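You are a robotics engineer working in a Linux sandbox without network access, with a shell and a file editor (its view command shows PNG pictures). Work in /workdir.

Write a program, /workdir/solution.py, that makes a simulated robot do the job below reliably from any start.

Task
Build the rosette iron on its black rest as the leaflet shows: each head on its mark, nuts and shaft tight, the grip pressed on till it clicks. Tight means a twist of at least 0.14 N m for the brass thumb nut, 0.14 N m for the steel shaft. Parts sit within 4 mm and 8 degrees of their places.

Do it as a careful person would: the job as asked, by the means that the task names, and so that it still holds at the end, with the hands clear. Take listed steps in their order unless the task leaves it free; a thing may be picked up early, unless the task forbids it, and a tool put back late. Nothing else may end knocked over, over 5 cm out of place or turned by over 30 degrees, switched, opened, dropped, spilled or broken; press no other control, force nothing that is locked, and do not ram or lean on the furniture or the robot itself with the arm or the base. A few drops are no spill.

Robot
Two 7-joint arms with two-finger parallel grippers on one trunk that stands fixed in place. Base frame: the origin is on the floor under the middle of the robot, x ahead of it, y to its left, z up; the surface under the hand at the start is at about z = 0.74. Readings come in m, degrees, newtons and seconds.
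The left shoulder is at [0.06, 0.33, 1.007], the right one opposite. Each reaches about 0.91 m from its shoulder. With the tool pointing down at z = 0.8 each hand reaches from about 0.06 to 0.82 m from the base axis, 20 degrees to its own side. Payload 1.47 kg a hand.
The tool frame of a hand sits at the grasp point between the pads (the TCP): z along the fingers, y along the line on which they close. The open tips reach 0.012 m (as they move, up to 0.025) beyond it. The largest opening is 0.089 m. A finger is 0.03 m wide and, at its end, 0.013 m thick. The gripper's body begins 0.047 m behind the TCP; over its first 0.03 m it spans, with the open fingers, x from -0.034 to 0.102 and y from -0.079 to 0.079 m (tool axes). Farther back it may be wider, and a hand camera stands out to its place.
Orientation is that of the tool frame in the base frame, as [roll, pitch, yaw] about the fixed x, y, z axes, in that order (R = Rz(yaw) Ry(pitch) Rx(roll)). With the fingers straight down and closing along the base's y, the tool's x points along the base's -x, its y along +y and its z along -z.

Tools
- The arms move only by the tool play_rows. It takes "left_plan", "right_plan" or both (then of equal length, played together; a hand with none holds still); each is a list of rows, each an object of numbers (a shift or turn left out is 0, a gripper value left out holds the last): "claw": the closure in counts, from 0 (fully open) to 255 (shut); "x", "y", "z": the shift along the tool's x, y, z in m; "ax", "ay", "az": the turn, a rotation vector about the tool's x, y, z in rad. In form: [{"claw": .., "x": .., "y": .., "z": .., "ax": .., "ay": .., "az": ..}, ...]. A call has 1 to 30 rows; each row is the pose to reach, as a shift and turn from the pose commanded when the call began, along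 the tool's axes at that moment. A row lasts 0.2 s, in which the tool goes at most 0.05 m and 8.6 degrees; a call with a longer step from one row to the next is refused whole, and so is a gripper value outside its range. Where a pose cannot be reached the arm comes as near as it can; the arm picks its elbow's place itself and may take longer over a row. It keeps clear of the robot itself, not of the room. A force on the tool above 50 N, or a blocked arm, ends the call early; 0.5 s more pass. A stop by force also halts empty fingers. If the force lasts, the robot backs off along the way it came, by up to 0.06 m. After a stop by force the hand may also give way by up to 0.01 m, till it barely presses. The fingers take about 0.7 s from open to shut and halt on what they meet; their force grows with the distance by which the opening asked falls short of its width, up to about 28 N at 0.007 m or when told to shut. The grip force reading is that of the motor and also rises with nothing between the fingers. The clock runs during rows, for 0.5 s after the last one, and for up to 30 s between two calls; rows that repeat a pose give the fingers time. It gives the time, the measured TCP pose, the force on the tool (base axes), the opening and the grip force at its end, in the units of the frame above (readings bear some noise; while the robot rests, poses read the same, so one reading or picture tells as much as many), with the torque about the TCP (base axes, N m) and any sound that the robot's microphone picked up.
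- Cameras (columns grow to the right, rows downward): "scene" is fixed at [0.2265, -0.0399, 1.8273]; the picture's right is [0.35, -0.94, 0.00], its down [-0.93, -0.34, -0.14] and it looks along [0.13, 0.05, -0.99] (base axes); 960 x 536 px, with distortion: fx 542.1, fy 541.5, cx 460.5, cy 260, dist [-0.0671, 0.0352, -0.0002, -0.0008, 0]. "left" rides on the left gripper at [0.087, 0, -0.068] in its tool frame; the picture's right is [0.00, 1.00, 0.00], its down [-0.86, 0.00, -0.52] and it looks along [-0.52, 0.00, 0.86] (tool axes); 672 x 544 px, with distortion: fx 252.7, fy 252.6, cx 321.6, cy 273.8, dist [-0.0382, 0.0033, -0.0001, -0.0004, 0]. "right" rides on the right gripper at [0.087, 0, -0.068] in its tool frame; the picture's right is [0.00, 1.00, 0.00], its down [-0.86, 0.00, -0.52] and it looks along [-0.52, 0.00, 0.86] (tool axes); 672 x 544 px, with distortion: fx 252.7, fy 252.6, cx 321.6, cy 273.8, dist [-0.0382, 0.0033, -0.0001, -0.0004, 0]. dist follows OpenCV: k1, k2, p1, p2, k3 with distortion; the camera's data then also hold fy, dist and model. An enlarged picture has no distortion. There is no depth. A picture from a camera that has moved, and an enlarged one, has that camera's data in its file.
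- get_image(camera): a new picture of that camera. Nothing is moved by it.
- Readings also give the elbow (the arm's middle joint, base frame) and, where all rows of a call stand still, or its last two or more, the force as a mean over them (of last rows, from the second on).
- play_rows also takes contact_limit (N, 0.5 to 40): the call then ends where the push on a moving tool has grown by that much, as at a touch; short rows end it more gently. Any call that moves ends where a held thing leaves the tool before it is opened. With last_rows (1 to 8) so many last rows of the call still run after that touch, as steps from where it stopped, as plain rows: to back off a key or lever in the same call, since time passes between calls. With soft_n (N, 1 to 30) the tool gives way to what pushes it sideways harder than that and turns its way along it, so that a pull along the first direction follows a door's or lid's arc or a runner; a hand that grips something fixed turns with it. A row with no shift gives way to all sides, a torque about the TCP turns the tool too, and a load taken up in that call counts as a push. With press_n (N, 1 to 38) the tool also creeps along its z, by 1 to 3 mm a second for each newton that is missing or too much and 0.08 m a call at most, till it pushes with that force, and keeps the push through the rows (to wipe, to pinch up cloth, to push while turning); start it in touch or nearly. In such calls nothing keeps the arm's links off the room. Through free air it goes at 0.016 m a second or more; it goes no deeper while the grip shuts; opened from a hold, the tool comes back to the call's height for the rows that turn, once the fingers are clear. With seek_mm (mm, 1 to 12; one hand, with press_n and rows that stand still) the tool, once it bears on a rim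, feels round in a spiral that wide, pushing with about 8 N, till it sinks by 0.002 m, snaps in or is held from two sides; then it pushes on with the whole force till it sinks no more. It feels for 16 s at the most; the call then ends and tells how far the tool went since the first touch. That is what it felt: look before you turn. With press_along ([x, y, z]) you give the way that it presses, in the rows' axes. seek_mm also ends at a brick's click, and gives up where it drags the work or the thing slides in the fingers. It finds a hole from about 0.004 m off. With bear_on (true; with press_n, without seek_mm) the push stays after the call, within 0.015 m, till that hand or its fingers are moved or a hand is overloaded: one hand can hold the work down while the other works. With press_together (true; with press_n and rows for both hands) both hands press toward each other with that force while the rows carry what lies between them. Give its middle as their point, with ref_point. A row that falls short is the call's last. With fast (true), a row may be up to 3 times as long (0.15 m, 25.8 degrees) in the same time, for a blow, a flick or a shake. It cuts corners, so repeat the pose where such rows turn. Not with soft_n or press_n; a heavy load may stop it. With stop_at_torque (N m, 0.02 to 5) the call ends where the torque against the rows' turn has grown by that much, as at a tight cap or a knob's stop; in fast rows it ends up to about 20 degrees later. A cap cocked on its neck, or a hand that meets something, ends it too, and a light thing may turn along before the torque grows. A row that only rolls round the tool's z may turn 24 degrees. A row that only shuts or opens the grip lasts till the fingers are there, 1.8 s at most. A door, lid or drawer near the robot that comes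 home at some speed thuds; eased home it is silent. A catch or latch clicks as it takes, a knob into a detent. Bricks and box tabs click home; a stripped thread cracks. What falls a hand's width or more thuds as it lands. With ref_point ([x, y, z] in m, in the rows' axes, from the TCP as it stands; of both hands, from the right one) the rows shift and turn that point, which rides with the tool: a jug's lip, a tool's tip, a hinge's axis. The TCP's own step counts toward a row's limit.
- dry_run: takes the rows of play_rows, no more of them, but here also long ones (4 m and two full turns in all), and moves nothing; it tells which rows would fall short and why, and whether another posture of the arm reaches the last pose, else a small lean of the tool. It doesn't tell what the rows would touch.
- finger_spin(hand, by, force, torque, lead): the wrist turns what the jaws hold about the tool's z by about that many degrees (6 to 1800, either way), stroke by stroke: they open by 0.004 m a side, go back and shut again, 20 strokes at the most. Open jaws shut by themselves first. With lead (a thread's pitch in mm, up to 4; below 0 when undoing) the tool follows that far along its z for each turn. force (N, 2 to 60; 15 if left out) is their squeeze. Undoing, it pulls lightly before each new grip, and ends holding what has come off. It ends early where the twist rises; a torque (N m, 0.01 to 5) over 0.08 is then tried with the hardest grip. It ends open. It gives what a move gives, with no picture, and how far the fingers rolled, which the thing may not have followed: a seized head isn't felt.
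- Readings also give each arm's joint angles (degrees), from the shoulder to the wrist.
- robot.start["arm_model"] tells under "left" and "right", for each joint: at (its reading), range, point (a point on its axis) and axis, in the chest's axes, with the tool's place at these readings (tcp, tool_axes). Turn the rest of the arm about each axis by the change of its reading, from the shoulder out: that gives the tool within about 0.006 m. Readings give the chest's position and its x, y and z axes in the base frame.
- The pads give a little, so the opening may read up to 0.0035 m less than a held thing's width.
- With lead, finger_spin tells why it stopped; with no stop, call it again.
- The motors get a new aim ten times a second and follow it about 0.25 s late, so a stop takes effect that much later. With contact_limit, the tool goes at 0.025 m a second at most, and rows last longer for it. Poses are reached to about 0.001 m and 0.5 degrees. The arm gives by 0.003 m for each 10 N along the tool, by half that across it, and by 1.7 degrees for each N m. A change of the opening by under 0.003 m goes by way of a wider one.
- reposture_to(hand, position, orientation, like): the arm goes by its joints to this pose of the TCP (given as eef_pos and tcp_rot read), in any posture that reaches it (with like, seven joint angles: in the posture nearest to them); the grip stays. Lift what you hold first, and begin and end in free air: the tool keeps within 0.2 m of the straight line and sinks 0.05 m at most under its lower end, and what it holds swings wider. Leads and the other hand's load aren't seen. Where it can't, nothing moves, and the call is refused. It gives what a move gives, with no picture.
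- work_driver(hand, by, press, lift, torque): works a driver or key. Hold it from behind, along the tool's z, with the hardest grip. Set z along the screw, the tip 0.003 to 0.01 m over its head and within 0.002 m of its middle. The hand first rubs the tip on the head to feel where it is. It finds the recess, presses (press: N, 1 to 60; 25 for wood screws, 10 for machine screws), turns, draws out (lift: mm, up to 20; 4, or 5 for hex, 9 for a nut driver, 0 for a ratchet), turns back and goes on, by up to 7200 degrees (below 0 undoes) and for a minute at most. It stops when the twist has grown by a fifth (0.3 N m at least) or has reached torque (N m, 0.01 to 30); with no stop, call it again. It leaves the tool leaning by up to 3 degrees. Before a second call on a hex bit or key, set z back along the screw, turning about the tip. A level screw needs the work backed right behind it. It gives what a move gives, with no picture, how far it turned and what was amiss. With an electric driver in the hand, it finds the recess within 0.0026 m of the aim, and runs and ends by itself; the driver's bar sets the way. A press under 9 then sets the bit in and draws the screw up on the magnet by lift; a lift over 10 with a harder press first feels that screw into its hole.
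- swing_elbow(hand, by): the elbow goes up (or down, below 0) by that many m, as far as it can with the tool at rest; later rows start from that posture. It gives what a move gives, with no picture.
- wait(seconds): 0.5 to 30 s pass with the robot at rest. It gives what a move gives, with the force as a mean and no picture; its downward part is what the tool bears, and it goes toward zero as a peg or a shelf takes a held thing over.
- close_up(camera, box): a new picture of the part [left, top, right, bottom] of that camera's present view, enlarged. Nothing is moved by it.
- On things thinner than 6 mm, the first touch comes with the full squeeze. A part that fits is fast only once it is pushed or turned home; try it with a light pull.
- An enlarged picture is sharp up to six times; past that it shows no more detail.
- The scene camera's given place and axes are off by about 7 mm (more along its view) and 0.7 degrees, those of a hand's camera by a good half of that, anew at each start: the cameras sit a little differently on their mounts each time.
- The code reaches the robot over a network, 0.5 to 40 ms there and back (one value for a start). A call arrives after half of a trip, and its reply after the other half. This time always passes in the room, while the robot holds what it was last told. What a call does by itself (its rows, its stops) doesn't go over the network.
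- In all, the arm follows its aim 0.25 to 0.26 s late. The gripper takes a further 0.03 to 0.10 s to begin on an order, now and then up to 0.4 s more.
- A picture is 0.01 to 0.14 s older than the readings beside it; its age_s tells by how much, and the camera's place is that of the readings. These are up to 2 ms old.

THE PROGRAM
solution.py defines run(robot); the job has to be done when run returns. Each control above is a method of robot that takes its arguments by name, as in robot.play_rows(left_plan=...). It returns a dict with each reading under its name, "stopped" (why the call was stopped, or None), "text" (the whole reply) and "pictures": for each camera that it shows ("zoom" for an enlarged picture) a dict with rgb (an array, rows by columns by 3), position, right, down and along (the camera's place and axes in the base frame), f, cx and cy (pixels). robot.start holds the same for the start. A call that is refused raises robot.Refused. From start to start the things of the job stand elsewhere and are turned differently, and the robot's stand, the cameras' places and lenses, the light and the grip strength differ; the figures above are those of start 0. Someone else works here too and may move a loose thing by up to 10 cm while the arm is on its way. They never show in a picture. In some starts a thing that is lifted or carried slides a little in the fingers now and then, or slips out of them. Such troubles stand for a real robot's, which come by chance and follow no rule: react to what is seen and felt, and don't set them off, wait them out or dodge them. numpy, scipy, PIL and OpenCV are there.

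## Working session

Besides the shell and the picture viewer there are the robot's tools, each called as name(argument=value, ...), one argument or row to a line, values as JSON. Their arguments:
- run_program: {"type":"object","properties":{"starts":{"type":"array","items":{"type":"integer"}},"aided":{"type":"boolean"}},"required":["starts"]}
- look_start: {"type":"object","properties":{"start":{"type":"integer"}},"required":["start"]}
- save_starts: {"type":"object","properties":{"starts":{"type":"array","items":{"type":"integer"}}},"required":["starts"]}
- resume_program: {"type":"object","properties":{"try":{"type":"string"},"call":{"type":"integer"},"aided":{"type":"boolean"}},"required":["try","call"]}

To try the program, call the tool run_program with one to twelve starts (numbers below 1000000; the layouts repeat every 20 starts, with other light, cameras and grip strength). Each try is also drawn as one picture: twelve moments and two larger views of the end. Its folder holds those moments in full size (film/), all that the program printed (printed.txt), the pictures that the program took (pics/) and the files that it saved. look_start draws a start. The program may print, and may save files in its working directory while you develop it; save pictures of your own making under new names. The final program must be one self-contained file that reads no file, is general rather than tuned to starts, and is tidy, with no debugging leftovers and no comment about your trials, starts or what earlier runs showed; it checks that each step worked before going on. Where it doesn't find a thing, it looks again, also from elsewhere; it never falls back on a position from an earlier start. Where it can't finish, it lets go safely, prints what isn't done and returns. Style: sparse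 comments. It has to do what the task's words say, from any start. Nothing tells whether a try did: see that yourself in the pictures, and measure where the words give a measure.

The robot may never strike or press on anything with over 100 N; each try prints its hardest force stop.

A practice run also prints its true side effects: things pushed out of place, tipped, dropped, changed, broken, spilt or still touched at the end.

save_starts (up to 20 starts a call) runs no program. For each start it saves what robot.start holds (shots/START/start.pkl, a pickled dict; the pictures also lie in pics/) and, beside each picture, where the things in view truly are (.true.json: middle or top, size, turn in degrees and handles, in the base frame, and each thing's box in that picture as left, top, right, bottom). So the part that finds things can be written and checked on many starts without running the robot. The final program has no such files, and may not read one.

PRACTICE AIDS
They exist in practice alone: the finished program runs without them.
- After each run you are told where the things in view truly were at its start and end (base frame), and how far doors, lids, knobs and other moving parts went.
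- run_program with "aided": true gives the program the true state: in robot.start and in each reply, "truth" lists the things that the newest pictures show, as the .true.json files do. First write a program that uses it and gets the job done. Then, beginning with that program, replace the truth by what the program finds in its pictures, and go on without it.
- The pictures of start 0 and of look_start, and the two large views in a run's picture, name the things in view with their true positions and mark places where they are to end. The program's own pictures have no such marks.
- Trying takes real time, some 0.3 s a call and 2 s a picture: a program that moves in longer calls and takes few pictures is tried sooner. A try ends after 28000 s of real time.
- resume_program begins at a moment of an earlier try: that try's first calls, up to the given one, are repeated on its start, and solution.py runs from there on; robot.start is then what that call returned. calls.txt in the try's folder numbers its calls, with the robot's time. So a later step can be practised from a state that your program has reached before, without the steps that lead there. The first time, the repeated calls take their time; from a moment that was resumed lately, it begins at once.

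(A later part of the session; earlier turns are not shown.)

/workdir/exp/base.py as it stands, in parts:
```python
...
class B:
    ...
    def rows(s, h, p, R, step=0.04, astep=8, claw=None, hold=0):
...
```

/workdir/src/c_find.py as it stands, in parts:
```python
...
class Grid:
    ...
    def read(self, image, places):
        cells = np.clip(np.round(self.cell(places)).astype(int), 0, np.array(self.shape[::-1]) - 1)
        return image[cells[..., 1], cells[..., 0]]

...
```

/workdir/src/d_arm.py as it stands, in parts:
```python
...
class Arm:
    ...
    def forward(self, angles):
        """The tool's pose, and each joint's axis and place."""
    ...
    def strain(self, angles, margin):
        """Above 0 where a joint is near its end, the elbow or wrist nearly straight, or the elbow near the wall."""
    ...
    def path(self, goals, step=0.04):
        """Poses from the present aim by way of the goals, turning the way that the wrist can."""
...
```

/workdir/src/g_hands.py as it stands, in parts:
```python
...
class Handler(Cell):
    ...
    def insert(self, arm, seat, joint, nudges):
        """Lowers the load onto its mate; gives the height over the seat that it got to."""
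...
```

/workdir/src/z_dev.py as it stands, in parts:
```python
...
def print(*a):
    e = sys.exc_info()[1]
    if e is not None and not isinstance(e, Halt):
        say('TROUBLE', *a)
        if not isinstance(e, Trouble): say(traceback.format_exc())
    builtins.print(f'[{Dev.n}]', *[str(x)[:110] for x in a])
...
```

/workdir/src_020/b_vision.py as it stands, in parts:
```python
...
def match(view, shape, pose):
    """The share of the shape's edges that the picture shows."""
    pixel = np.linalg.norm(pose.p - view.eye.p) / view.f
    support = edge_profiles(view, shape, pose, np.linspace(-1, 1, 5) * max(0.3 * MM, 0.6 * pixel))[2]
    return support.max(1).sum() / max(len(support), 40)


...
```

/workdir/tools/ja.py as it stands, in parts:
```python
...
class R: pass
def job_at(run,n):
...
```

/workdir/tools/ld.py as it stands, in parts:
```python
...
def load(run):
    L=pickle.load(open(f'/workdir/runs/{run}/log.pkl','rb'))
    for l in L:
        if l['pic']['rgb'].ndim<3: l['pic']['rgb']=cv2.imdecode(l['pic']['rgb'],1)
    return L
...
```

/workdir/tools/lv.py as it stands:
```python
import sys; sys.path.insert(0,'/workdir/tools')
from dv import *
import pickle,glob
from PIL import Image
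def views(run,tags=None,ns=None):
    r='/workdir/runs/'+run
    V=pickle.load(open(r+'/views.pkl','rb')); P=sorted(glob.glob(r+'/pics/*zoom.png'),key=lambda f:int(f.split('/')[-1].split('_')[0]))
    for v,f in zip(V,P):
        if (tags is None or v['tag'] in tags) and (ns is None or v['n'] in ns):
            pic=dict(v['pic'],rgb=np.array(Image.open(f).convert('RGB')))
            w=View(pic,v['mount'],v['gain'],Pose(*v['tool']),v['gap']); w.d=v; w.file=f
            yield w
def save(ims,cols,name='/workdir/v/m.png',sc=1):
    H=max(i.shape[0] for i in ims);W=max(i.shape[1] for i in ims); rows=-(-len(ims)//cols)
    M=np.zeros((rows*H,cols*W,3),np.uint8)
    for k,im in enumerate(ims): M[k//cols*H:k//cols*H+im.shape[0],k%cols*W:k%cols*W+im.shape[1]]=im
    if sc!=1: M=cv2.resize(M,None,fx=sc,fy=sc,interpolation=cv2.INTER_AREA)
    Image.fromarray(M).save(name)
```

View /workdir/runs/026_start64/film.png

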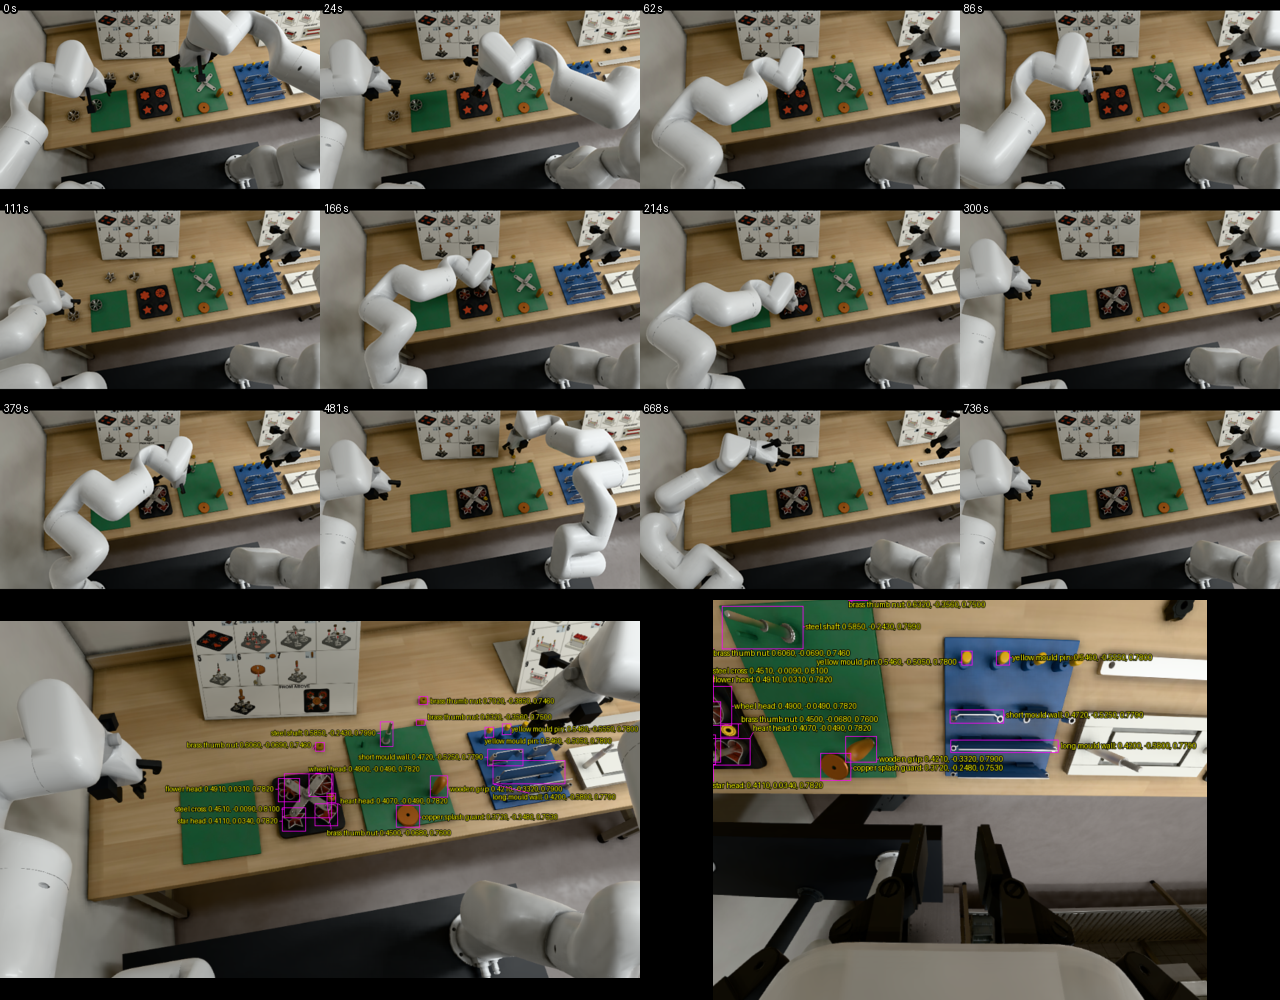

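```bash
cd /workdir; cat > /tmp/el.py <<'E'
import sys,re; sys.path.insert(0,'/workdir/tools')
from ja import *
for run,lo,hi in (('026_start64',344,365),):
    j=job_at(run,lo)
    a=j.arms[0]
    print('wall',a.wall,'rest',j.bench.rest.p)
    for l in open(f'/workdir/runs/{run}/trace.txt'):
        m=re.match(r'\[(\d+) \d+\]\s+l .* q (\[[^\]]*\])',l)
        if m and lo<=int(m[1])<=hi:
            q=np.array(eval(m[2]),float); pose,axes,pts=a.forward(q)
            print(m[1],q,'elbow',pts[3].round(3),'axis',axes[3].round(2),'est',round(pts[3,1]+.125*abs(axes[3,1]),3),'wrist',pts[4].round(3),pts[5].round(3),pts[6].round(3),'strain',round(a.strain(q,0),1),'leant' in l)
E
timeout 200 python3 /tmp/el.py; grep -h -B2 -A1 "leant" runs/020_start64/trace.txt runs/013_start26/trace.txt runs/013_start33/trace.txt runs/013_start39/trace.txt | cut -c1-330
```

```text
wall 0.5360464433998123 rest [ 0.45  -0.009  0.748]
344 [ 13.  50.  47.  86. -40.  62.  -2.] elbow [0.292 0.237 1.168] axis [ 0.61  0.56 -0.56] est 0.307 wrist [ 0.456 -0.053  1.057] [ 0.456 -0.053  1.057] [ 0.483 -0.123  0.96 ] strain -56.0 False
345 [ 14.  53.  44.  86. -42.  57.  -2.] elbow [0.3   0.233 1.153] axis [ 0.58  0.6  -0.55] est 0.307 wrist [ 0.463 -0.049  1.021] [ 0.463 -0.049  1.021] [ 0.492 -0.121  0.925] strain -51.0 False
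346 [ 14.  53.  44.  86. -41.  57.  -2.] elbow [0.3   0.233 1.153] axis [ 0.58  0.6  -0.55] est 0.307 wrist [ 0.463 -0.049  1.021] [ 0.463 -0.049  1.021] [ 0.491 -0.121  0.925] strain -51.0 False
347 [-29.  84.  73.  94. -27.  34. -72.] elbow [0.34  0.428 1.023] axis [-0.05  0.3  -0.95] est 0.466 wrist [0.557 0.169 0.927] [0.557 0.169 0.927] [0.617 0.066 0.895] strain -16.6 False
348 [-29.  84.  73.  94. -27.  34. -72.] elbow [0.34  0.428 1.023] axis [-0.05  0.3  -0.95] est 0.466 wrist [0.557 0.169 0.927] [0.557 0.169 0.927] [0.617 0.066 0.895] strain -16.6 False
349 [-29.  84.  73.  94. -27.  34. -72.] elbow [0.34  0.428 1.023] axis [-0.05  0.3  -0.95] est 0.466 wrist [0.557 0.169 0.927] [0.557 0.169 0.927] [0.617 0.066 0.895] strain -16.6 False
351 [-28.  89.  70.  91. -28.  32. -76.] elbow [0.342 0.424 0.994] axis [-0.15  0.31 -0.94] est 0.463 wrist [0.559 0.174 0.878] [0.559 0.174 0.878] [0.623 0.075 0.842] strain -17.7 False
352 [-28.  89.  70.  91. -28.  32. -76.] elbow [0.342 0.424 0.994] axis [-0.15  0.31 -0.94] est 0.463 wrist [0.559 0.174 0.878] [0.559 0.174 0.878] [0.623 0.075 0.842] strain -17.7 False
353 [-40.  83.  74.  97. -26.  40. -78.] elbow [0.316 0.48  1.028] axis [-0.09  0.29 -0.95] est 0.515 wrist [0.568 0.252 0.937] [0.568 0.252 0.937] [0.632 0.154 0.9  ] strain -0.2 False
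354 [-40.  83.  74.  97. -26.  40. -78.] elbow [0.316 0.48  1.028] axis [-0.09  0.29 -0.95] est 0.515 wrist [0.568 0.252 0.937] [0.568 0.252 0.937] [0.632 0.154 0.9  ] strain -0.2 False
355 [-41.  83.  74.  97. -25.  41. -77.] elbow [0.314 0.484 1.028] axis [-0.09  0.28 -0.95] est 0.52 wrist [0.569 0.261 0.937] [0.569 0.261 0.937] [0.633 0.163 0.899] strain 1.2 False
356 [-41.  82.  76.  98. -25.  41. -76.] elbow [0.313 0.483 1.035] axis [-0.06  0.27 -0.96] est 0.517 wrist [0.567 0.254 0.956] [0.567 0.254 0.956] [0.63  0.154 0.921] strain 0.3 True
360 [-40.  78.  79.  98. -22.  43. -73.] elbow [0.314 0.476 1.058] axis [ 0.03  0.28 -0.96] est 0.511 wrist [0.567 0.24  0.999] [0.567 0.24  0.999] [0.627 0.137 0.967] strain -1.7 True
361 [-42.  78.  81.  98. -21.  46. -74.] elbow [0.309 0.485 1.06 ] axis [ 0.05  0.25 -0.97] est 0.516 wrist [0.57  0.254 1.013] [0.57  0.254 1.013] [0.628 0.15  0.982] strain 0.1 True
362 [-41.  77.  81.  98. -21.  45. -73.] elbow [0.311 0.479 1.065] axis [ 0.06  0.26 -0.96] est 0.512 wrist [0.568 0.245 1.018] [0.568 0.245 1.018] [0.626 0.141 0.988] strain -1.2 True
363 [-41.  72.  86.  96. -18.  50. -69.] elbow [0.305 0.474 1.094] axis [ 0.19  0.25 -0.95] est 0.506 wrist [0.569 0.242 1.084] [0.569 0.242 1.084] [0.623 0.135 1.057] strain -3.3 False
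364 [ -1. -23.   0. 128.   0.  76.  -1.] elbow [-0.006  0.329  1.297] axis [-0.02  1.   -0.  ] est 0.454 wrist [0.344 0.335 1.283] [0.344 0.335 1.283] [0.419 0.336 1.185] strain -20.7 False
365 [ -1. -23.   0. 128.   0.  76.  -1.] elbow [-0.006  0.329  1.297] axis [-0.02  1.   -0.  ] est 0.454 wrist [0.344 0.335 1.283] [0.344 0.335 1.283] [0.419 0.336 1.185] strain -20.7 False
[147 237]   look left examine f 1064.7
[147 237]   measure star [585.3 120.2 765.5] yaw -102.6 tilt 107.5 score 0.41 ERR [-1.5 -0.8 -2.5] tyaw 24.6 ttilt 108
[148 239]      l play_rows 5  [ 475.   198.  1009.7] [-179.4, -56.7, -37.0] F [-0.2, -0.5, -0.7] Mz 0.0 gap 0.0359 q [46, -33, -22, 156, 82, 1, -97] the left forearm leant on something, up to 37 N | stopped in row 5 (left hand): the arm was blocked (forearm on something outside); the commanded pose is now the measured one
[148 239] TROUBLE the star head on its mark: the left arm did not get through: stopped in row 5 (left hand): the arm was blocked (forearm on something outside); the commanded pose is now the measured one
--
[77 140]   look left look_over f 497.2
[77 140]   stock cross 0.382 -0.196 2.02, shaft 0.520 -0.220 1.24, nut 0.580 -0.069 2.97, guard 0.586 -0.347 1.74, nut 0.526 -0.422 3.00, nut 0.349 -0.405 2.47, nut 0.432 -0.415 2.85, grip 0.432 0.142 1.59, star 0.476 0.280 1.40, wheel 0.282 0.281 1.73, heart 0.361 0.301 1.54
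[78 152]      l play_rows 19  [282.8 281.1 886.2] [-178.8, 2.9, 24.9] F [-0.7, -0.3, -0.5] Mz -0.01 gap 0.0356 q [26, -45, -14, 166, -10, 62, 46] the left forearm leant on something, up to 75 N | hardest press of base, trunk or arm so far: 75 N | stopped in row 16 (left hand): the arm was blocked (forearm on something outside); 
[78 152] TROUBLE the left arm did not get through: stopped in row 16 (left hand): the arm was blocked (forearm on something outside); the commanded pose is now the measured one
--
[84 177]      l play_rows 15 {'contact_limit': 4} [277.5 281.1 787.8] [179.7, 3.6, 6.5] F [0.1, 0.1, -0.3] Mz 0.0 gap 0.0356 q [28, -27, -22, 175, -16, 35, 28] hardest press of base, trunk or arm so far: 75 N
[85 178]      l play_rows 1  [277.5 281.2 787.8] [179.4, 3.2, 6.5] F [0.7, -0.3, 0.2] Mz -0.02 gap 0.0121 q [28, -28, -23, 175, -16, 35, 28] hardest press of base, trunk or arm so far: 75 N
[86 180]      l play_rows 11  [278.8 281.5 880.1] [-179.8, 3.1, 6.9] F [-0.3, -0.5, -0.5] Mz -0.02 gap 0.0121 q [25, -46, -14, 167, -10, 61, 28] the left forearm leant on something, up to 75 N | hardest press of base, trunk or arm so far: 75 N | stopped in row 5 (left hand): the arm was blocked (forearm on something outside); th
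[86 180] TROUBLE the left arm did not get through: stopped in row 5 (left hand): the arm was blocked (forearm on something outside); the commanded pose is now the measured one
--
[72 128] DONE the flower head cpu 45
[72 128] STEP the wheel head
[73 132]      l play_rows 13  [357.7 288.8 978.7] [-179.7, -0.5, -154.2] F [-0.6, 0.0, 0.7] Mz 0.02 gap 0.0243 q [13, -34, -5, 146, -2, 69, -144] the left forearm leant on something, up to 20 N | stopped in row 13 (left hand): the arm was blocked; the commanded pose is now the measured one
[73 132] TROUBLE the left arm did not get through: stopped in row 13 (left hand): the arm was blocked; the commanded pose is now the measured one
--
[95 192]      l play_rows 14 {'contact_limit': 3} [377.7 538.5 782.9] [179.9, 24.1, 32.9] F [-0.4, -0.5, 0.0] Mz 0.01 gap 0.0119 q [-22, 19, -12, 124, 4, 61, -4] stopped in row 13 (left hand): TOUCH got
[96 193]      l play_rows 1  [377.6 538.5 782.9] [179.9, 24.1, 32.9] F [-0.6, 0.4, 1.6] Mz 0.02 gap 0.0246 q [-22, 19, -12, 124, 4, 61, -4] 
[97 194]      l play_rows 6  [392.9 541.8 826.4] [180.0, 25.3, 32.0] F [0.0, -0.2, 0.4] Mz 0.01 gap 0.0246 q [-21, 17, -12, 118, 3, 70, -3] the left wrist leant on something, up to 35 N | stopped in row 5 (left hand): the arm was blocked (hand on something outside); the commanded pose is now the measured one
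[97 194] TROUBLE the left arm did not get through: stopped in row 5 (left hand): the arm was blocked (hand on something outside); the commanded pose is now the measured one
--
[115 243]      l play_rows 15 {'contact_limit': 3} [376.1 534.2 783.5] [180.0, 24.1, 32.7] F [-0.5, 0.0, 0.0] Mz -0.03 gap 0.0115 q [-19, 19, -14, 125, 5, 61, -4] stopped in row 13 (left hand): TOUCH got
[116 244]      l play_rows 1  [377.  534.2 783.6] [180.0, 24.1, 32.7] F [0.6, -0.3, -0.6] Mz 0.02 gap 0.0244 q [-19, 19, -14, 125, 5, 61, -4] 
[117 246]      l play_rows 6  [402.7 541.9 854. ] [179.8, 25.0, 31.9] F [0.0, 0.0, 0.4] Mz 0.03 gap 0.0244 q [-19, 16, -14, 115, 4, 74, -3] the left wrist leant on something, up to 28 N
[117 246] TROUBLE the left arm did not get through: it fell short
[118 249]      l play_rows 14  [ 356.5  158.6 1030.3] [179.2, -0.7, 80.8] F [-0.4, 0.0, 0.6] Mz -0.03 gap 0.0244 q [-1, -30, 25, 132, 12, 76, 99] the left wrist leant on something, up to 28 N
[119 249]   look left look_over f 506.8
```

```bash
cd /workdir; cat > /tmp/el.py <<'E'
import sys,re,glob; sys.path.insert(0,'/workdir/tools')
from ja import *
r=R(); rows=[]
for f in sorted(glob.glob('/workdir/runs/0[12]*/trace.txt')):
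    run=f.split('/')[-2]; s=int(run.split('start')[1])
    if int(run[:3])<13: continue
    r.start=pickle.load(open(f'/workdir/shots/{s%20}/start.pkl','rb')); a=Arm(r,'left')
    txt=open(f).read(); m=re.search(r'CAL .*?\] \[.*?\] \[\s*([-\d.]+)\s+([-\d.]+)',txt)
    if not m: continue
    ry=float(m[2])/1000; seen=set()
    for l in txt.split('\n'):
        m=re.match(r'\[(\d+) \d+\]\s+l .* q (\[[^\]]*\])',l)
        if m and (m[2] not in seen or 'leant' in l):
            seen.add(m[2]); q=np.array(eval(m[2]),float); pose,axes,pts=a.forward(q)
            rows.append((pts[3,1]-ry,axes[3,1],'forearm leant' in l,run,m[1],pts[3,0],pts[3,2]))
for x in rows:
    if x[2]: print('HIT',np.round(x[0],3),np.round(x[1],2),x[3:5],np.round(x[5:],2))
for lo in np.arange(0,1,0.1):
    c=[x for x in rows if not x[2] and lo<=abs(x[1])<lo+0.1]
    if c: 
        c.sort(key=lambda x:-x[0]); print(round(lo,1),len(c),[(round(x[0],3),round(x[1],2),x[3],x[4]) for x in c[:3]])
E
timeout 500 python3 /tmp/el.py | sed 's/np.float64//g'
```

```text
HIT 0.427 0.95 ('013_start26', '78') [-0.09  1.25]
HIT 0.426 0.95 ('013_start26', '86') [-0.09  1.25]
HIT 0.421 0.99 ('013_start33', '73') [-0.06  1.28]
HIT 0.438 0.87 ('020_start64', '148') [-0.01  1.28]
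HIT 0.493 0.27 ('026_start64', '356') [0.31 1.04]
HIT 0.486 0.28 ('026_start64', '360') [0.31 1.06]
HIT 0.494 0.25 ('026_start64', '361') [0.31 1.06]
HIT 0.489 0.26 ('026_start64', '362') [0.31 1.07]
0.1 1 [((-0.071), (0.19), '020_start43', '278')]
0.2 3 [((0.493), (0.28), '026_start64', '355'), ((0.489), (0.29), '026_start64', '353'), ((0.484), (0.25), '026_start64', '363')]
0.3 27 [((0.438), (0.3), '026_start64', '347'), ((0.434), (0.31), '026_start64', '351'), ((0.295), (0.39), '024_start77', '388')]
0.4 119 [((0.437), (0.42), '018_start33', '353'), ((0.435), (0.42), '018_start33', '355'), ((0.434), (0.43), '014_start50', '218')]
0.5 302 [((0.421), (0.51), '014_start50', '161'), ((0.419), (0.5), '022_start71', '322'), ((0.418), (0.5), '018_start33', '333')]
0.6 959 [((0.447), (0.63), '013_start33', '132'), ((0.415), (0.68), '013_start33', '90'), ((0.412), (0.68), '013_start33', '92')]
0.7 1429 [((0.425), (0.78), '013_start33', '88'), ((0.403), (0.73), '018_start33', '60'), ((0.392), (0.74), '014_start53', '118')]
0.8 2174 [((0.432), (0.87), '013_start26', '91'), ((0.399), (0.85), '020_start22', '199'), ((0.388), (0.87), '018_start33', '79')]
0.9 3381 [((0.427), (0.95), '013_start26', '81'), ((0.423), (0.99), '013_start33', '74'), ((0.423), (0.98), '013_start33', '76')]
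```

```bash
cd /workdir; cat tools/sub.py; cat src/a_shapes.py src/b_vision.py
```

```text
def sub(f,a,b,n=1):
    f='/workdir/src/'+f
    s=open(f).read(); assert s.count(a)==n,(f,a,s.count(a)); open(f,'w').write(s.replace(a,b))
def between(f,a,b,new):
    f='/workdir/src/'+f
    s=open(f).read(); i=s.index(a); j=s.index(b,i) if b else len(s); open(f,'w').write(s[:i]+new+s[j:])
"""Builds the rosette iron on its rest: heads, cross, thumb nuts, shaft, guard and grip."""
from collections import Counter, namedtuple
from contextlib import suppress
from functools import cache, cached_property
from itertools import product

import cv2
import numpy as np
from scipy.optimize import least_squares
from scipy.spatial.transform import Rotation

MM = 0.001
DEG = np.pi / 180
UP = np.array([0.0, 0.0, 1.0])
BENCH, POCKETS = 0.740, 0.7489
HEADS = ('flower', 'wheel', 'star', 'heart')


class Trouble(Exception):
    """A step did not work."""


class Lost(Trouble):
    """A part was not found from anywhere."""


class NoRoom(Trouble):
    """No pose of the hand is both in reach and clear of other things."""


def turn(vector):
    return Rotation.from_rotvec(vector).as_matrix()


def turn_of(matrix):
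    return Rotation.from_matrix(matrix).as_rotvec()


def unit(v):
    return v / np.maximum(np.linalg.norm(v, axis=-1, keepdims=True), 1e-12)


def wrap(angle, period=360):
    return (angle + period / 2) % period - period / 2


def polar(r, angle):
    return np.stack([r * np.cos(angle), r * np.sin(angle)], -1)


def distances(a, b):
    return np.linalg.norm(np.asarray(a)[:, None, :2] - np.asarray(b)[None, :, :2], axis=2)


class Pose:
    def __init__(self, p, R=None):
        self.p = np.array(p, float)
        self.R = np.eye(3) if R is None else R

    def __mul__(self, other):
        return Pose(self.p + self.R @ other.p, self.R @ other.R)

    def inverse(self):
        return Pose(-self.R.T @ self.p, self.R.T)

    def out(self, points):
        return np.asarray(points) @ self.R.T + self.p

    def into(self, points):
        return (np.asarray(points) - self.p) @ self.R

    def raised(self, dz):
        return Pose(self.p + dz * UP, self.R)

    def spun(self, degrees):
        return Pose(self.p, self.R @ turn(UP * degrees * DEG))

    @property
    def yaw(self):
        return np.arctan2(self.R[1, 0], self.R[0, 0]) / DEG

    @property
    def tilt(self):
        return np.arccos(np.clip(self.R[2, 2], -1, 1)) / DEG


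def upright(p, yaw=0.0):
    return Pose(p).spun(yaw)


def pointing_down(p, yaw, lean=0.0):
    """A tool pose; a lean above 0 swings the fingers toward the camera's side."""
    return Pose(p, turn(UP * yaw * DEG) @ np.diag([1.0, -1, -1]) @ turn([0, lean * DEG, 0]))


# ---------------------------------------------------------------- the parts, in mm

def circle(r, centre=(0, 0)):
    return polar(r, np.linspace(0, 2 * np.pi, 73)) + centre


def head_outline(kind):
    """Centre line of the rim, and the outer ends of the spokes."""
    a = np.linspace(0, 2 * np.pi, 361)
    if kind == 'flower':
        return polar(15.4 + 13.5 * np.abs(np.cos(3 * a)) ** 0.5, a), polar(17, np.arange(30, 360, 60) * DEG)
    if kind == 'wheel':
        return circle(28.95), polar(28, np.arange(0, 360, 45) * DEG)
    if kind == 'star':
        corners = polar(np.resize([28.95, 14.5], 11), np.arange(11) * 36 * DEG)
        return corners, corners[1::2]
    length = 13 * np.cos(a) - 5 * np.cos(2 * a) - 2 * np.cos(3 * a) - np.cos(4 * a)
    return np.c_[1.67 * length - 1.1, 27.85 * np.sin(a) ** 3], np.array([[-6, 21], [-6, -21]])


def resample(line, step):
    line = np.asarray(line, float)
    run = np.r_[0, np.cumsum(np.linalg.norm(np.diff(line, axis=0), axis=1))]
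    marks = np.linspace(0, run[-1], max(2, int(round(run[-1] / step)) + 1))
    ends = np.stack([np.interp(marks, run, column) for column in line.T], -1)
    return (ends[1:] + ends[:-1]) / 2, unit(np.diff(ends, axis=0))


class Shape:
    """A turned body (z, r) with sharp edges on level faces."""

    def __init__(self, profile, period=None, reach=None, sides=(0, 0), hollow=(0, 0)):
        self.profile, self.hollow = np.array(profile, float) * MM, np.array(hollow) * MM
        self.height = self.profile[-1, 0]
        self.reach = self.profile[:, 1].max() if reach is None else reach * MM
        self.period = period
        self.edges = np.zeros((0, 7))
        spots, slopes = resample(self.profile, 2 * MM)
        keep = (slopes[:, 0] > 0.5) & (spots[:, 0] > sides[0] * MM) & (spots[:, 0] < sides[1] * MM)
        self.sides = np.c_[spots[keep], slopes[keep, 1] / slopes[keep, 0]]

    def edge(self, line, z, face=0, offset=0.0, step=1.5):
        """An edge; a bare steel face to the left of the line looks up (1) or down (-1)."""
        spots, along = resample(line, step)
        spots = spots + offset * np.c_[along[:, 1], -along[:, 0]]
        n = len(spots)
        rows = np.c_[spots * MM, np.full(n, z * MM), along, np.zeros(n), np.full(n, face)]
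        self.edges = np.vstack([self.edges, rows])
        return self

    @cached_property
    def cloud(self):
        spots = np.vstack([resample(np.vstack([self.profile, [self.height, 0]]), 3 * MM)[0], self.profile])
        rings = [np.c_[circle(r)[::2], np.full(37, z)] for z, r in spots]
        return np.vstack(rings + [self.edges[:, :3]])

    def attitudes(self, tilts, step):
        """Orientations at these tilts, leaning every way and rolled about the shape's own axis."""
        return [turn(UP * way * DEG) @ turn([0, tilt * DEG, 0]) @ turn(UP * roll * DEG)
                for tilt in tilts for way in range(0, 360 if tilt % 180 else 1, step)
                for roll in range(0, self.period or 1, step)]

    def inside(self, points):
        z, r = points[..., 2], np.hypot(points[..., 0], points[..., 1])
        solid = r < np.interp(z, *self.profile.T, left=0, right=0) - 0.25 * MM
        return solid & ((z > self.hollow[0]) | (r >= self.hollow[1]))

    def contour(self, eye):
        """Visible edge points from eye, the normals of their sight planes, and their faces."""
        sideways = 0 if self.period else 0.7 * np.hypot(eye[0], eye[1])
        edges = self.edges[self.edges[:, 6] * (eye[2] - self.edges[:, 2]) >= -sideways]
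        points, faces = edges[:, :3], edges[:, 6]
        normals = unit(np.cross(edges[:, 3:6], eye - points))
        z, r, slope = self.sides.T
        cosine = (r + slope * (eye[2] - z)) / max(np.hypot(eye[0], eye[1]), 1e-6)
        ok = np.abs(cosine) < 0.98
        for sign in (-1, 1):
            angle = np.arctan2(eye[1], eye[0]) + sign * np.arccos(cosine[ok])
            points = np.vstack([points, np.c_[polar(r[ok], angle), z[ok]]])
            normals = np.vstack([normals, unit(np.c_[polar(1, angle), -slope[ok]])])
            faces = np.r_[faces, np.zeros(ok.sum())]
        steps = np.r_[1, 2, 3:70:3][:, None] * MM
        seen = ~self.inside(points[:, None] + steps * unit(eye - points)[:, None]).any(1)
        if not self.period and abs(unit(eye)[2]) < 0.35:
            cells = np.round(points[seen] @ np.c_[unit(np.cross(eye, UP)), UP] / MM) @ [1, 1000]
            seen = np.nonzero(seen)[0][np.unique(cells, return_index=True)[1]]
        return points[seen], normals[seen], faces[seen]


def head_shape(kind):
    period = {'flower': 60, 'wheel': 45, 'star': 72, 'heart': 360}[kind]
    shape = Shape([(0, 6), (45.9, 6), (46, 3), (64.5, 3), (66, 1.8)], period, 30, (24, 46))
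    rim, spokes = head_outline(kind)
    lines = [rim] + [np.array([7 * unit(end), end - unit(end)]) for end in spokes]
    for (z, face), line, way in product(((14, 1), (0, -1)), lines, (1, -1)):
        shape.edge(line[::way], z, face, offset=0.9, step=2)
    return shape.edge(circle(5.9), 46, 1, step=1).edge(circle(1.9), 66, step=0.6)


def cross_shape():
    shape = Shape([(0, 10), (17.9, 10), (18, 4), (28.5, 4), (30, 3)], 90, 67)
    end = polar(10.3, np.linspace(-90, 90, 7) * DEG) + [56.57, 0]
    for (z, face), angle in product(((4, 1), (0, -1)), (45, 135, 225, 315)):
        R = turn(UP * angle * DEG)[:2, :2]
        shape.edge(np.vstack([[12, -10.3], end, [12, 10.3]]) @ R.T, z, face, step=2.5)
        shape.edge(circle(4.25, [56.57, 0])[::-1] @ R.T, z, face, step=1.2)
    return shape.edge(circle(9.8), 18)


def turned_shapes():
    nut = Shape([(0, 7.3), (0.7, 8), (2.3, 8), (2.4, 9.8), (3.2, 10.6), (11.2, 10.6), (12, 9.8)], sides=(1, 11))
    for r, z in ((3.75, 0), (7.2, 0), (8, 2.3), (10.6, 3.2), (10.6, 11.2), (9.8, 12), (7.2, 12), (3.75, 12)):
        nut.edge(circle(r), z, step=0.5 if r < 8 else 1)
    shaft = Shape([(0, 8.5), (1.9, 8.5), (2, 11.5), (14, 11.5), (14.1, 8.5), (15, 8.5), (15.1, 6.5), (55.5, 6.5),
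                   (55.6, 3.8), (99, 3.8), (102, 2.3)], sides=(2.5, 99))
    for r, z, face, step in ((8.5, 0, -1, 1), (11.5, 2, -1, 1), (11.5, 13.8, 1, 1), (6.5, 55.5, 1, 0.8),
                             (2.3, 102, 1, 0.6)):
        shaft.edge(circle(r), z, face, step=step)
    guard = Shape([(0, 28), (8, 28), (10, 26)], sides=(0, 8), hollow=(8.2, 26.6))
    for r, z, face in ((4.45, 8, -1), (26.4, 0, -1), (28, 0, 0), (28, 8, 0), (26, 10, 0), (4.45, 10, 0)):
        guard.edge(circle(r), z, face, step=0.6 if r < 8 else 2)
    grip = Shape([(0, 10.4), (11.5, 10.4), (11.6, 9.5), (30, 11.7), (45, 13), (64.5, 13.5), (76, 11.5), (84, 5.5)],
                 sides=(1, 84))
    for r, z in ((10.4, 0), (10.2, 11.5), (11.5, 76)):
        grip.edge(circle(r), z, step=1.2)
    return {'nut': nut, 'shaft': shaft, 'guard': guard, 'grip': grip}


def marks_shape():
    shape = Shape([(0, 0), (0.1, 0)], 360, 113)
    for kind, seat in SEATS.items():
        shape.edge(0.85 * head_outline(kind)[0] + seat.p[:2] / MM, 0)
    return shape


SEATS = {kind: Pose([x * MM, y * MM, 0]) for kind, (x, y) in zip(HEADS, ((40, 40), (40, -40), (-40, 40), (-40, -40)))}
MARKS = marks_shape()
SHAPES = {kind: head_shape(kind) for kind in HEADS} | {'cross': cross_shape()} | turned_shapes()


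# ---------------------------------------------------------------- pictures

def finger_tip(gap):
    """How far the finger tips reach beyond the TCP at this opening."""
    return np.sqrt(0.05715 ** 2 - (gap / 2 - 0.0076) ** 2) - 0.03195


def inside_hand(points, gap, margin=0.0):
    """Which points, in the tool's axes, lie in the fingers, their links or the gripper's body."""
    x, y, z = np.abs(points[..., 0]) - margin, np.abs(points[..., 1]), points[..., 2] - margin
    back = finger_tip(gap) - z
    outer = gap / 2 + margin + np.where(back < 0.014, 0.009, 0.016) + 1.2 * np.maximum(back - 0.036, 0)
    finger = (back > 0) & (x < 0.016 + 0.006 * (back > 0.036)) & (y > gap / 2 - margin) & (y < outer)
    return finger | ((z < -0.046) & (x < 0.04) & (y < 0.09))


class View:
    def __init__(self, picture, mount=np.zeros(6), gain=1.0, tool=None, gap=0.089):
        self.picture, self.tool, self.gap = picture, tool, gap
        self.f, self.centre = picture['f'], np.array([picture['cx'], picture['cy']])
        self.size = np.array(picture['rgb'].shape[1::-1])
        self.gain = gain
        self.cache = {}
        self.remount(mount)

    def remount(self, mount):
        self.eye = camera_pose(self.picture) * Pose(mount[:3], turn(mount[3:]))

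    @property
    def rgb(self):
        return self.picture['rgb'] * np.float32(self.gain)

    def project(self, points):
        local = self.eye.into(points)
        return local[..., :2] / np.maximum(local[..., 2:], 1e-3) * self.f + self.centre

    def on_plane(self, pixels, z):
        pixels = np.asarray(pixels, float)
        rays = np.concatenate([(pixels - self.centre) / self.f, np.ones(pixels.shape[:-1] + (1,))], -1) @ self.eye.R.T
        return self.eye.p + rays * ((z - self.eye.p[2]) / np.minimum(rays[..., 2:], -0.05))

    def edge_on(self, pose):
        return abs(unit(pose.into(self.eye.p))[2]) < 0.24

    def sees(self, points):
        pixels = self.project(points)
        seen = ((pixels > 3) & (pixels < self.size - 4)).all(-1)
        if self.tool is not None:
            local, eye = self.tool.into(points), self.tool.into(self.eye.p)
            for x in (0.016, 0.008, 0.0, -0.008, -0.016, 0.021, 0.039):
                share = ((x - eye[0]) / np.minimum(local[..., 0] - eye[0], -1e-6))[..., None]
                seen &= (share[..., 0] > 1) | ~inside_hand(eye + share * (local - eye), self.gap, 0.3 * MM)
        return seen

    def sample(self, image, points):
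        pixels = self.project(points).astype(np.float32)
        return cv2.remap(image, pixels[..., 0], pixels[..., 1], cv2.INTER_LINEAR)

    def silhouettes(self, things):
        mask = np.zeros(self.size[::-1], np.uint8)
        for thing in things:
            pixels = np.clip(self.project(thing.pose.out(thing.shape.cloud[::3])), -3000, 3000)
            cv2.fillConvexPoly(mask, cv2.convexHull(np.int32(pixels)), 1)
        return cv2.dilate(mask, disc(11))

    def edge_field(self):
        if 'edges' not in self.cache:
            self.cache['edges'] = edge_field(self.rgb, max(0.8, self.f / 1000))
        return self.cache['edges']


def camera_pose(picture):
    u, _, v = np.linalg.svd(np.c_[picture['right'], picture['down'], picture['along']])
    return Pose(picture['position'], u @ v)


def greyness(rgb):
    return rgb[..., 2] - 0.55 * np.maximum(rgb[..., 0], rgb[..., 1])


def edge_field(rgb, blur):
    """Per pixel: strength and doubled direction of the colour edge, and the way toward bare steel."""
    rgb = cv2.GaussianBlur(rgb, (0, 0), blur)
    gx, gy = (cv2.Sobel(rgb, cv2.CV_32F, k, 1 - k, scale=blur / 8) for k in (1, 0))
    xx, yy, xy = (cv2.transform(a * b, np.ones((1, 3))) for a, b in ((gx, gx), (gy, gy), (gx, gy)))
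    power = xx + yy
    crest = power / (cv2.dilate(power, np.ones((3, 3)), iterations=int(round(blur + 0.3))) + 1e-3)
    scale = crest / (power + 30)
    grey = greyness(rgb)
    return np.dstack([(xx - yy) * scale, 2 * xy * scale] + [cv2.Sobel(grey, cv2.CV_32F, k, 1 - k) for k in (1, 0)])


def edge_profiles(view, shape, pose, offsets):
    """How edge-like the picture is at each offset across each visible edge point of the shape."""
    points, normals, faces = shape.contour(pose.into(view.eye.p))
    points, normals = pose.out(points), normals @ pose.R.T
    seen = view.sees(points)
    points, normals, grey = points[seen], normals[seen], (faces[seen, None] > 0) & (pose.tilt < 45)
    if not len(points):
        return points, normals, np.zeros((0, len(offsets)))
    field = view.sample(view.edge_field(), points[:, None] + offsets[:, None] * normals[:, None])
    nx, ny = unit(normals @ view.eye.R[:, :2]).T[..., None]
    support = np.maximum(field[..., 0] * (nx * nx - ny * ny) + field[..., 1] * 2 * nx * ny, 0) ** 2
    wrong_way = field[..., 2] * nx + field[..., 3] * ny > 0
    return points, normals, support * (1 - 0.85 * grey * wrong_way)


def match(view, shape, pose):
    """The share of the shape's edges that the picture shows."""
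    pixel = np.linalg.norm(pose.p - view.eye.p) / view.f
    support = edge_profiles(view, shape, pose, np.linspace(-1, 1, 5) * max(0.3 * MM, 0.6 * pixel))[2]
    return support.max(1).sum() / max(len(support), 40)


def fit(views, shape, guess, spread, axes=np.eye(3), start=None, blurs=(1.6, 1.0, 0.6, 0.35, 0.22)):
    """Pulls the shape onto the edges; spread is the doubt about guess, in mm and degrees along axes."""
    frame = np.kron(np.eye(2), axes)
    prior = frame @ np.diag((np.array(spread) * np.repeat([MM, DEG], 3)) ** -2.0) @ frame.T
    pose = start or guess
    for blur in np.array(blurs) * MM:
        offsets = np.linspace(-3.5, 3.5, 29) * blur
        points, normals, support = map(np.vstack, zip(*(edge_profiles(v, shape, pose, offsets) for v in views)))
        slopes = np.c_[normals, np.cross(points - pose.p, normals)]
        drift = np.r_[pose.p - guess.p, turn_of(pose.R @ guess.R.T)]
        step = np.zeros(6)
        for _ in range(8):
            pull = support * np.exp(-0.5 * ((offsets - (slopes @ step)[:, None]) / blur) ** 2)
            total = pull.sum(1)
            weighted = slopes.T * (total / (total + 0.5) / (2 * blur) ** 2)
            target = pull @ offsets / np.maximum(total, 1e-9)
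            step = np.linalg.solve(weighted @ slopes + prior, weighted @ target - prior @ drift)
        pose = Pose(pose.p + step[:3], turn(step[3:]) @ pose.R)
    scores = [match(view, shape, pose) for view in views]
    return pose, min(np.average(scores, weights=[view.f for view in views]), 1.5 * min(scores))


def best_fit(views, shape, starts, spread, axes=np.eye(3), keep=3):
    rough = [fit(views, shape, s, spread, axes, s, (1.2, 0.7, 0.45)) + (s,) for s in starts]
    rough.sort(key=lambda r: -r[1])
    fine = [fit(views, shape, s, spread, axes, pose, (0.5, 0.35, 0.22, 0.22)) for pose, _, s in rough[:keep]]
    return max(fine, key=lambda r: r[1])


def lattice(axes, *reaches, step=MM):
    """Shifts along the columns of axes, each up to its reach in mm."""
    ticks = [np.arange(-round(r * MM / step), round(r * MM / step) + 1) * step for r in reaches]
    return np.stack(np.meshgrid(*ticks), -1).reshape(-1, 3) @ axes.T


def scan(views, shape, poses, shifts, count=3, blur=0.5):
    """The few shifted poses whose edges are best seen."""
    scores = np.zeros((len(poses), len(shifts)))
    for view in views:
        sigma = blur * MM * view.f / np.linalg.norm(poses[0].p - view.eye.p)
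        field = cv2.GaussianBlur(view.edge_field()[..., :2], (0, 0), sigma)
        lens = np.array([[view.f, 0, view.centre[0]], [0, view.f, view.centre[1]], [0, 0, 1]]) @ view.eye.R.T
        moves = np.float32(lens @ shifts.T)[:, :, None]
        for row, pose in zip(scores, poses):
            points, normals, _ = shape.contour(pose.into(view.eye.p))
            points, normals = pose.out(points), normals @ pose.R.T
            seen = view.sees(points)
            if seen.any():
                nx, ny = unit(normals[seen] @ view.eye.R[:, :2]).T
                u, v, w = moves + np.float32(lens @ (points[seen] - view.eye.p).T)[:, None]
                found = cv2.remap(field, u / w, v / w, cv2.INTER_NEAREST).reshape(len(shifts), -1)
                row += found @ np.float32(np.c_[nx * nx - ny * ny, 2 * nx * ny]).ravel() / max(seen.sum(), 40)
    picked = []
    for _ in range(count):
        i, j = np.unravel_index(scores.argmax(), scores.shape)
        picked.append(Pose(poses[i].p + shifts[j], poses[i].R))
        scores[i, np.linalg.norm(shifts - shifts[j], axis=1) < 4.4 * blur * MM] = -9
    return picked
```

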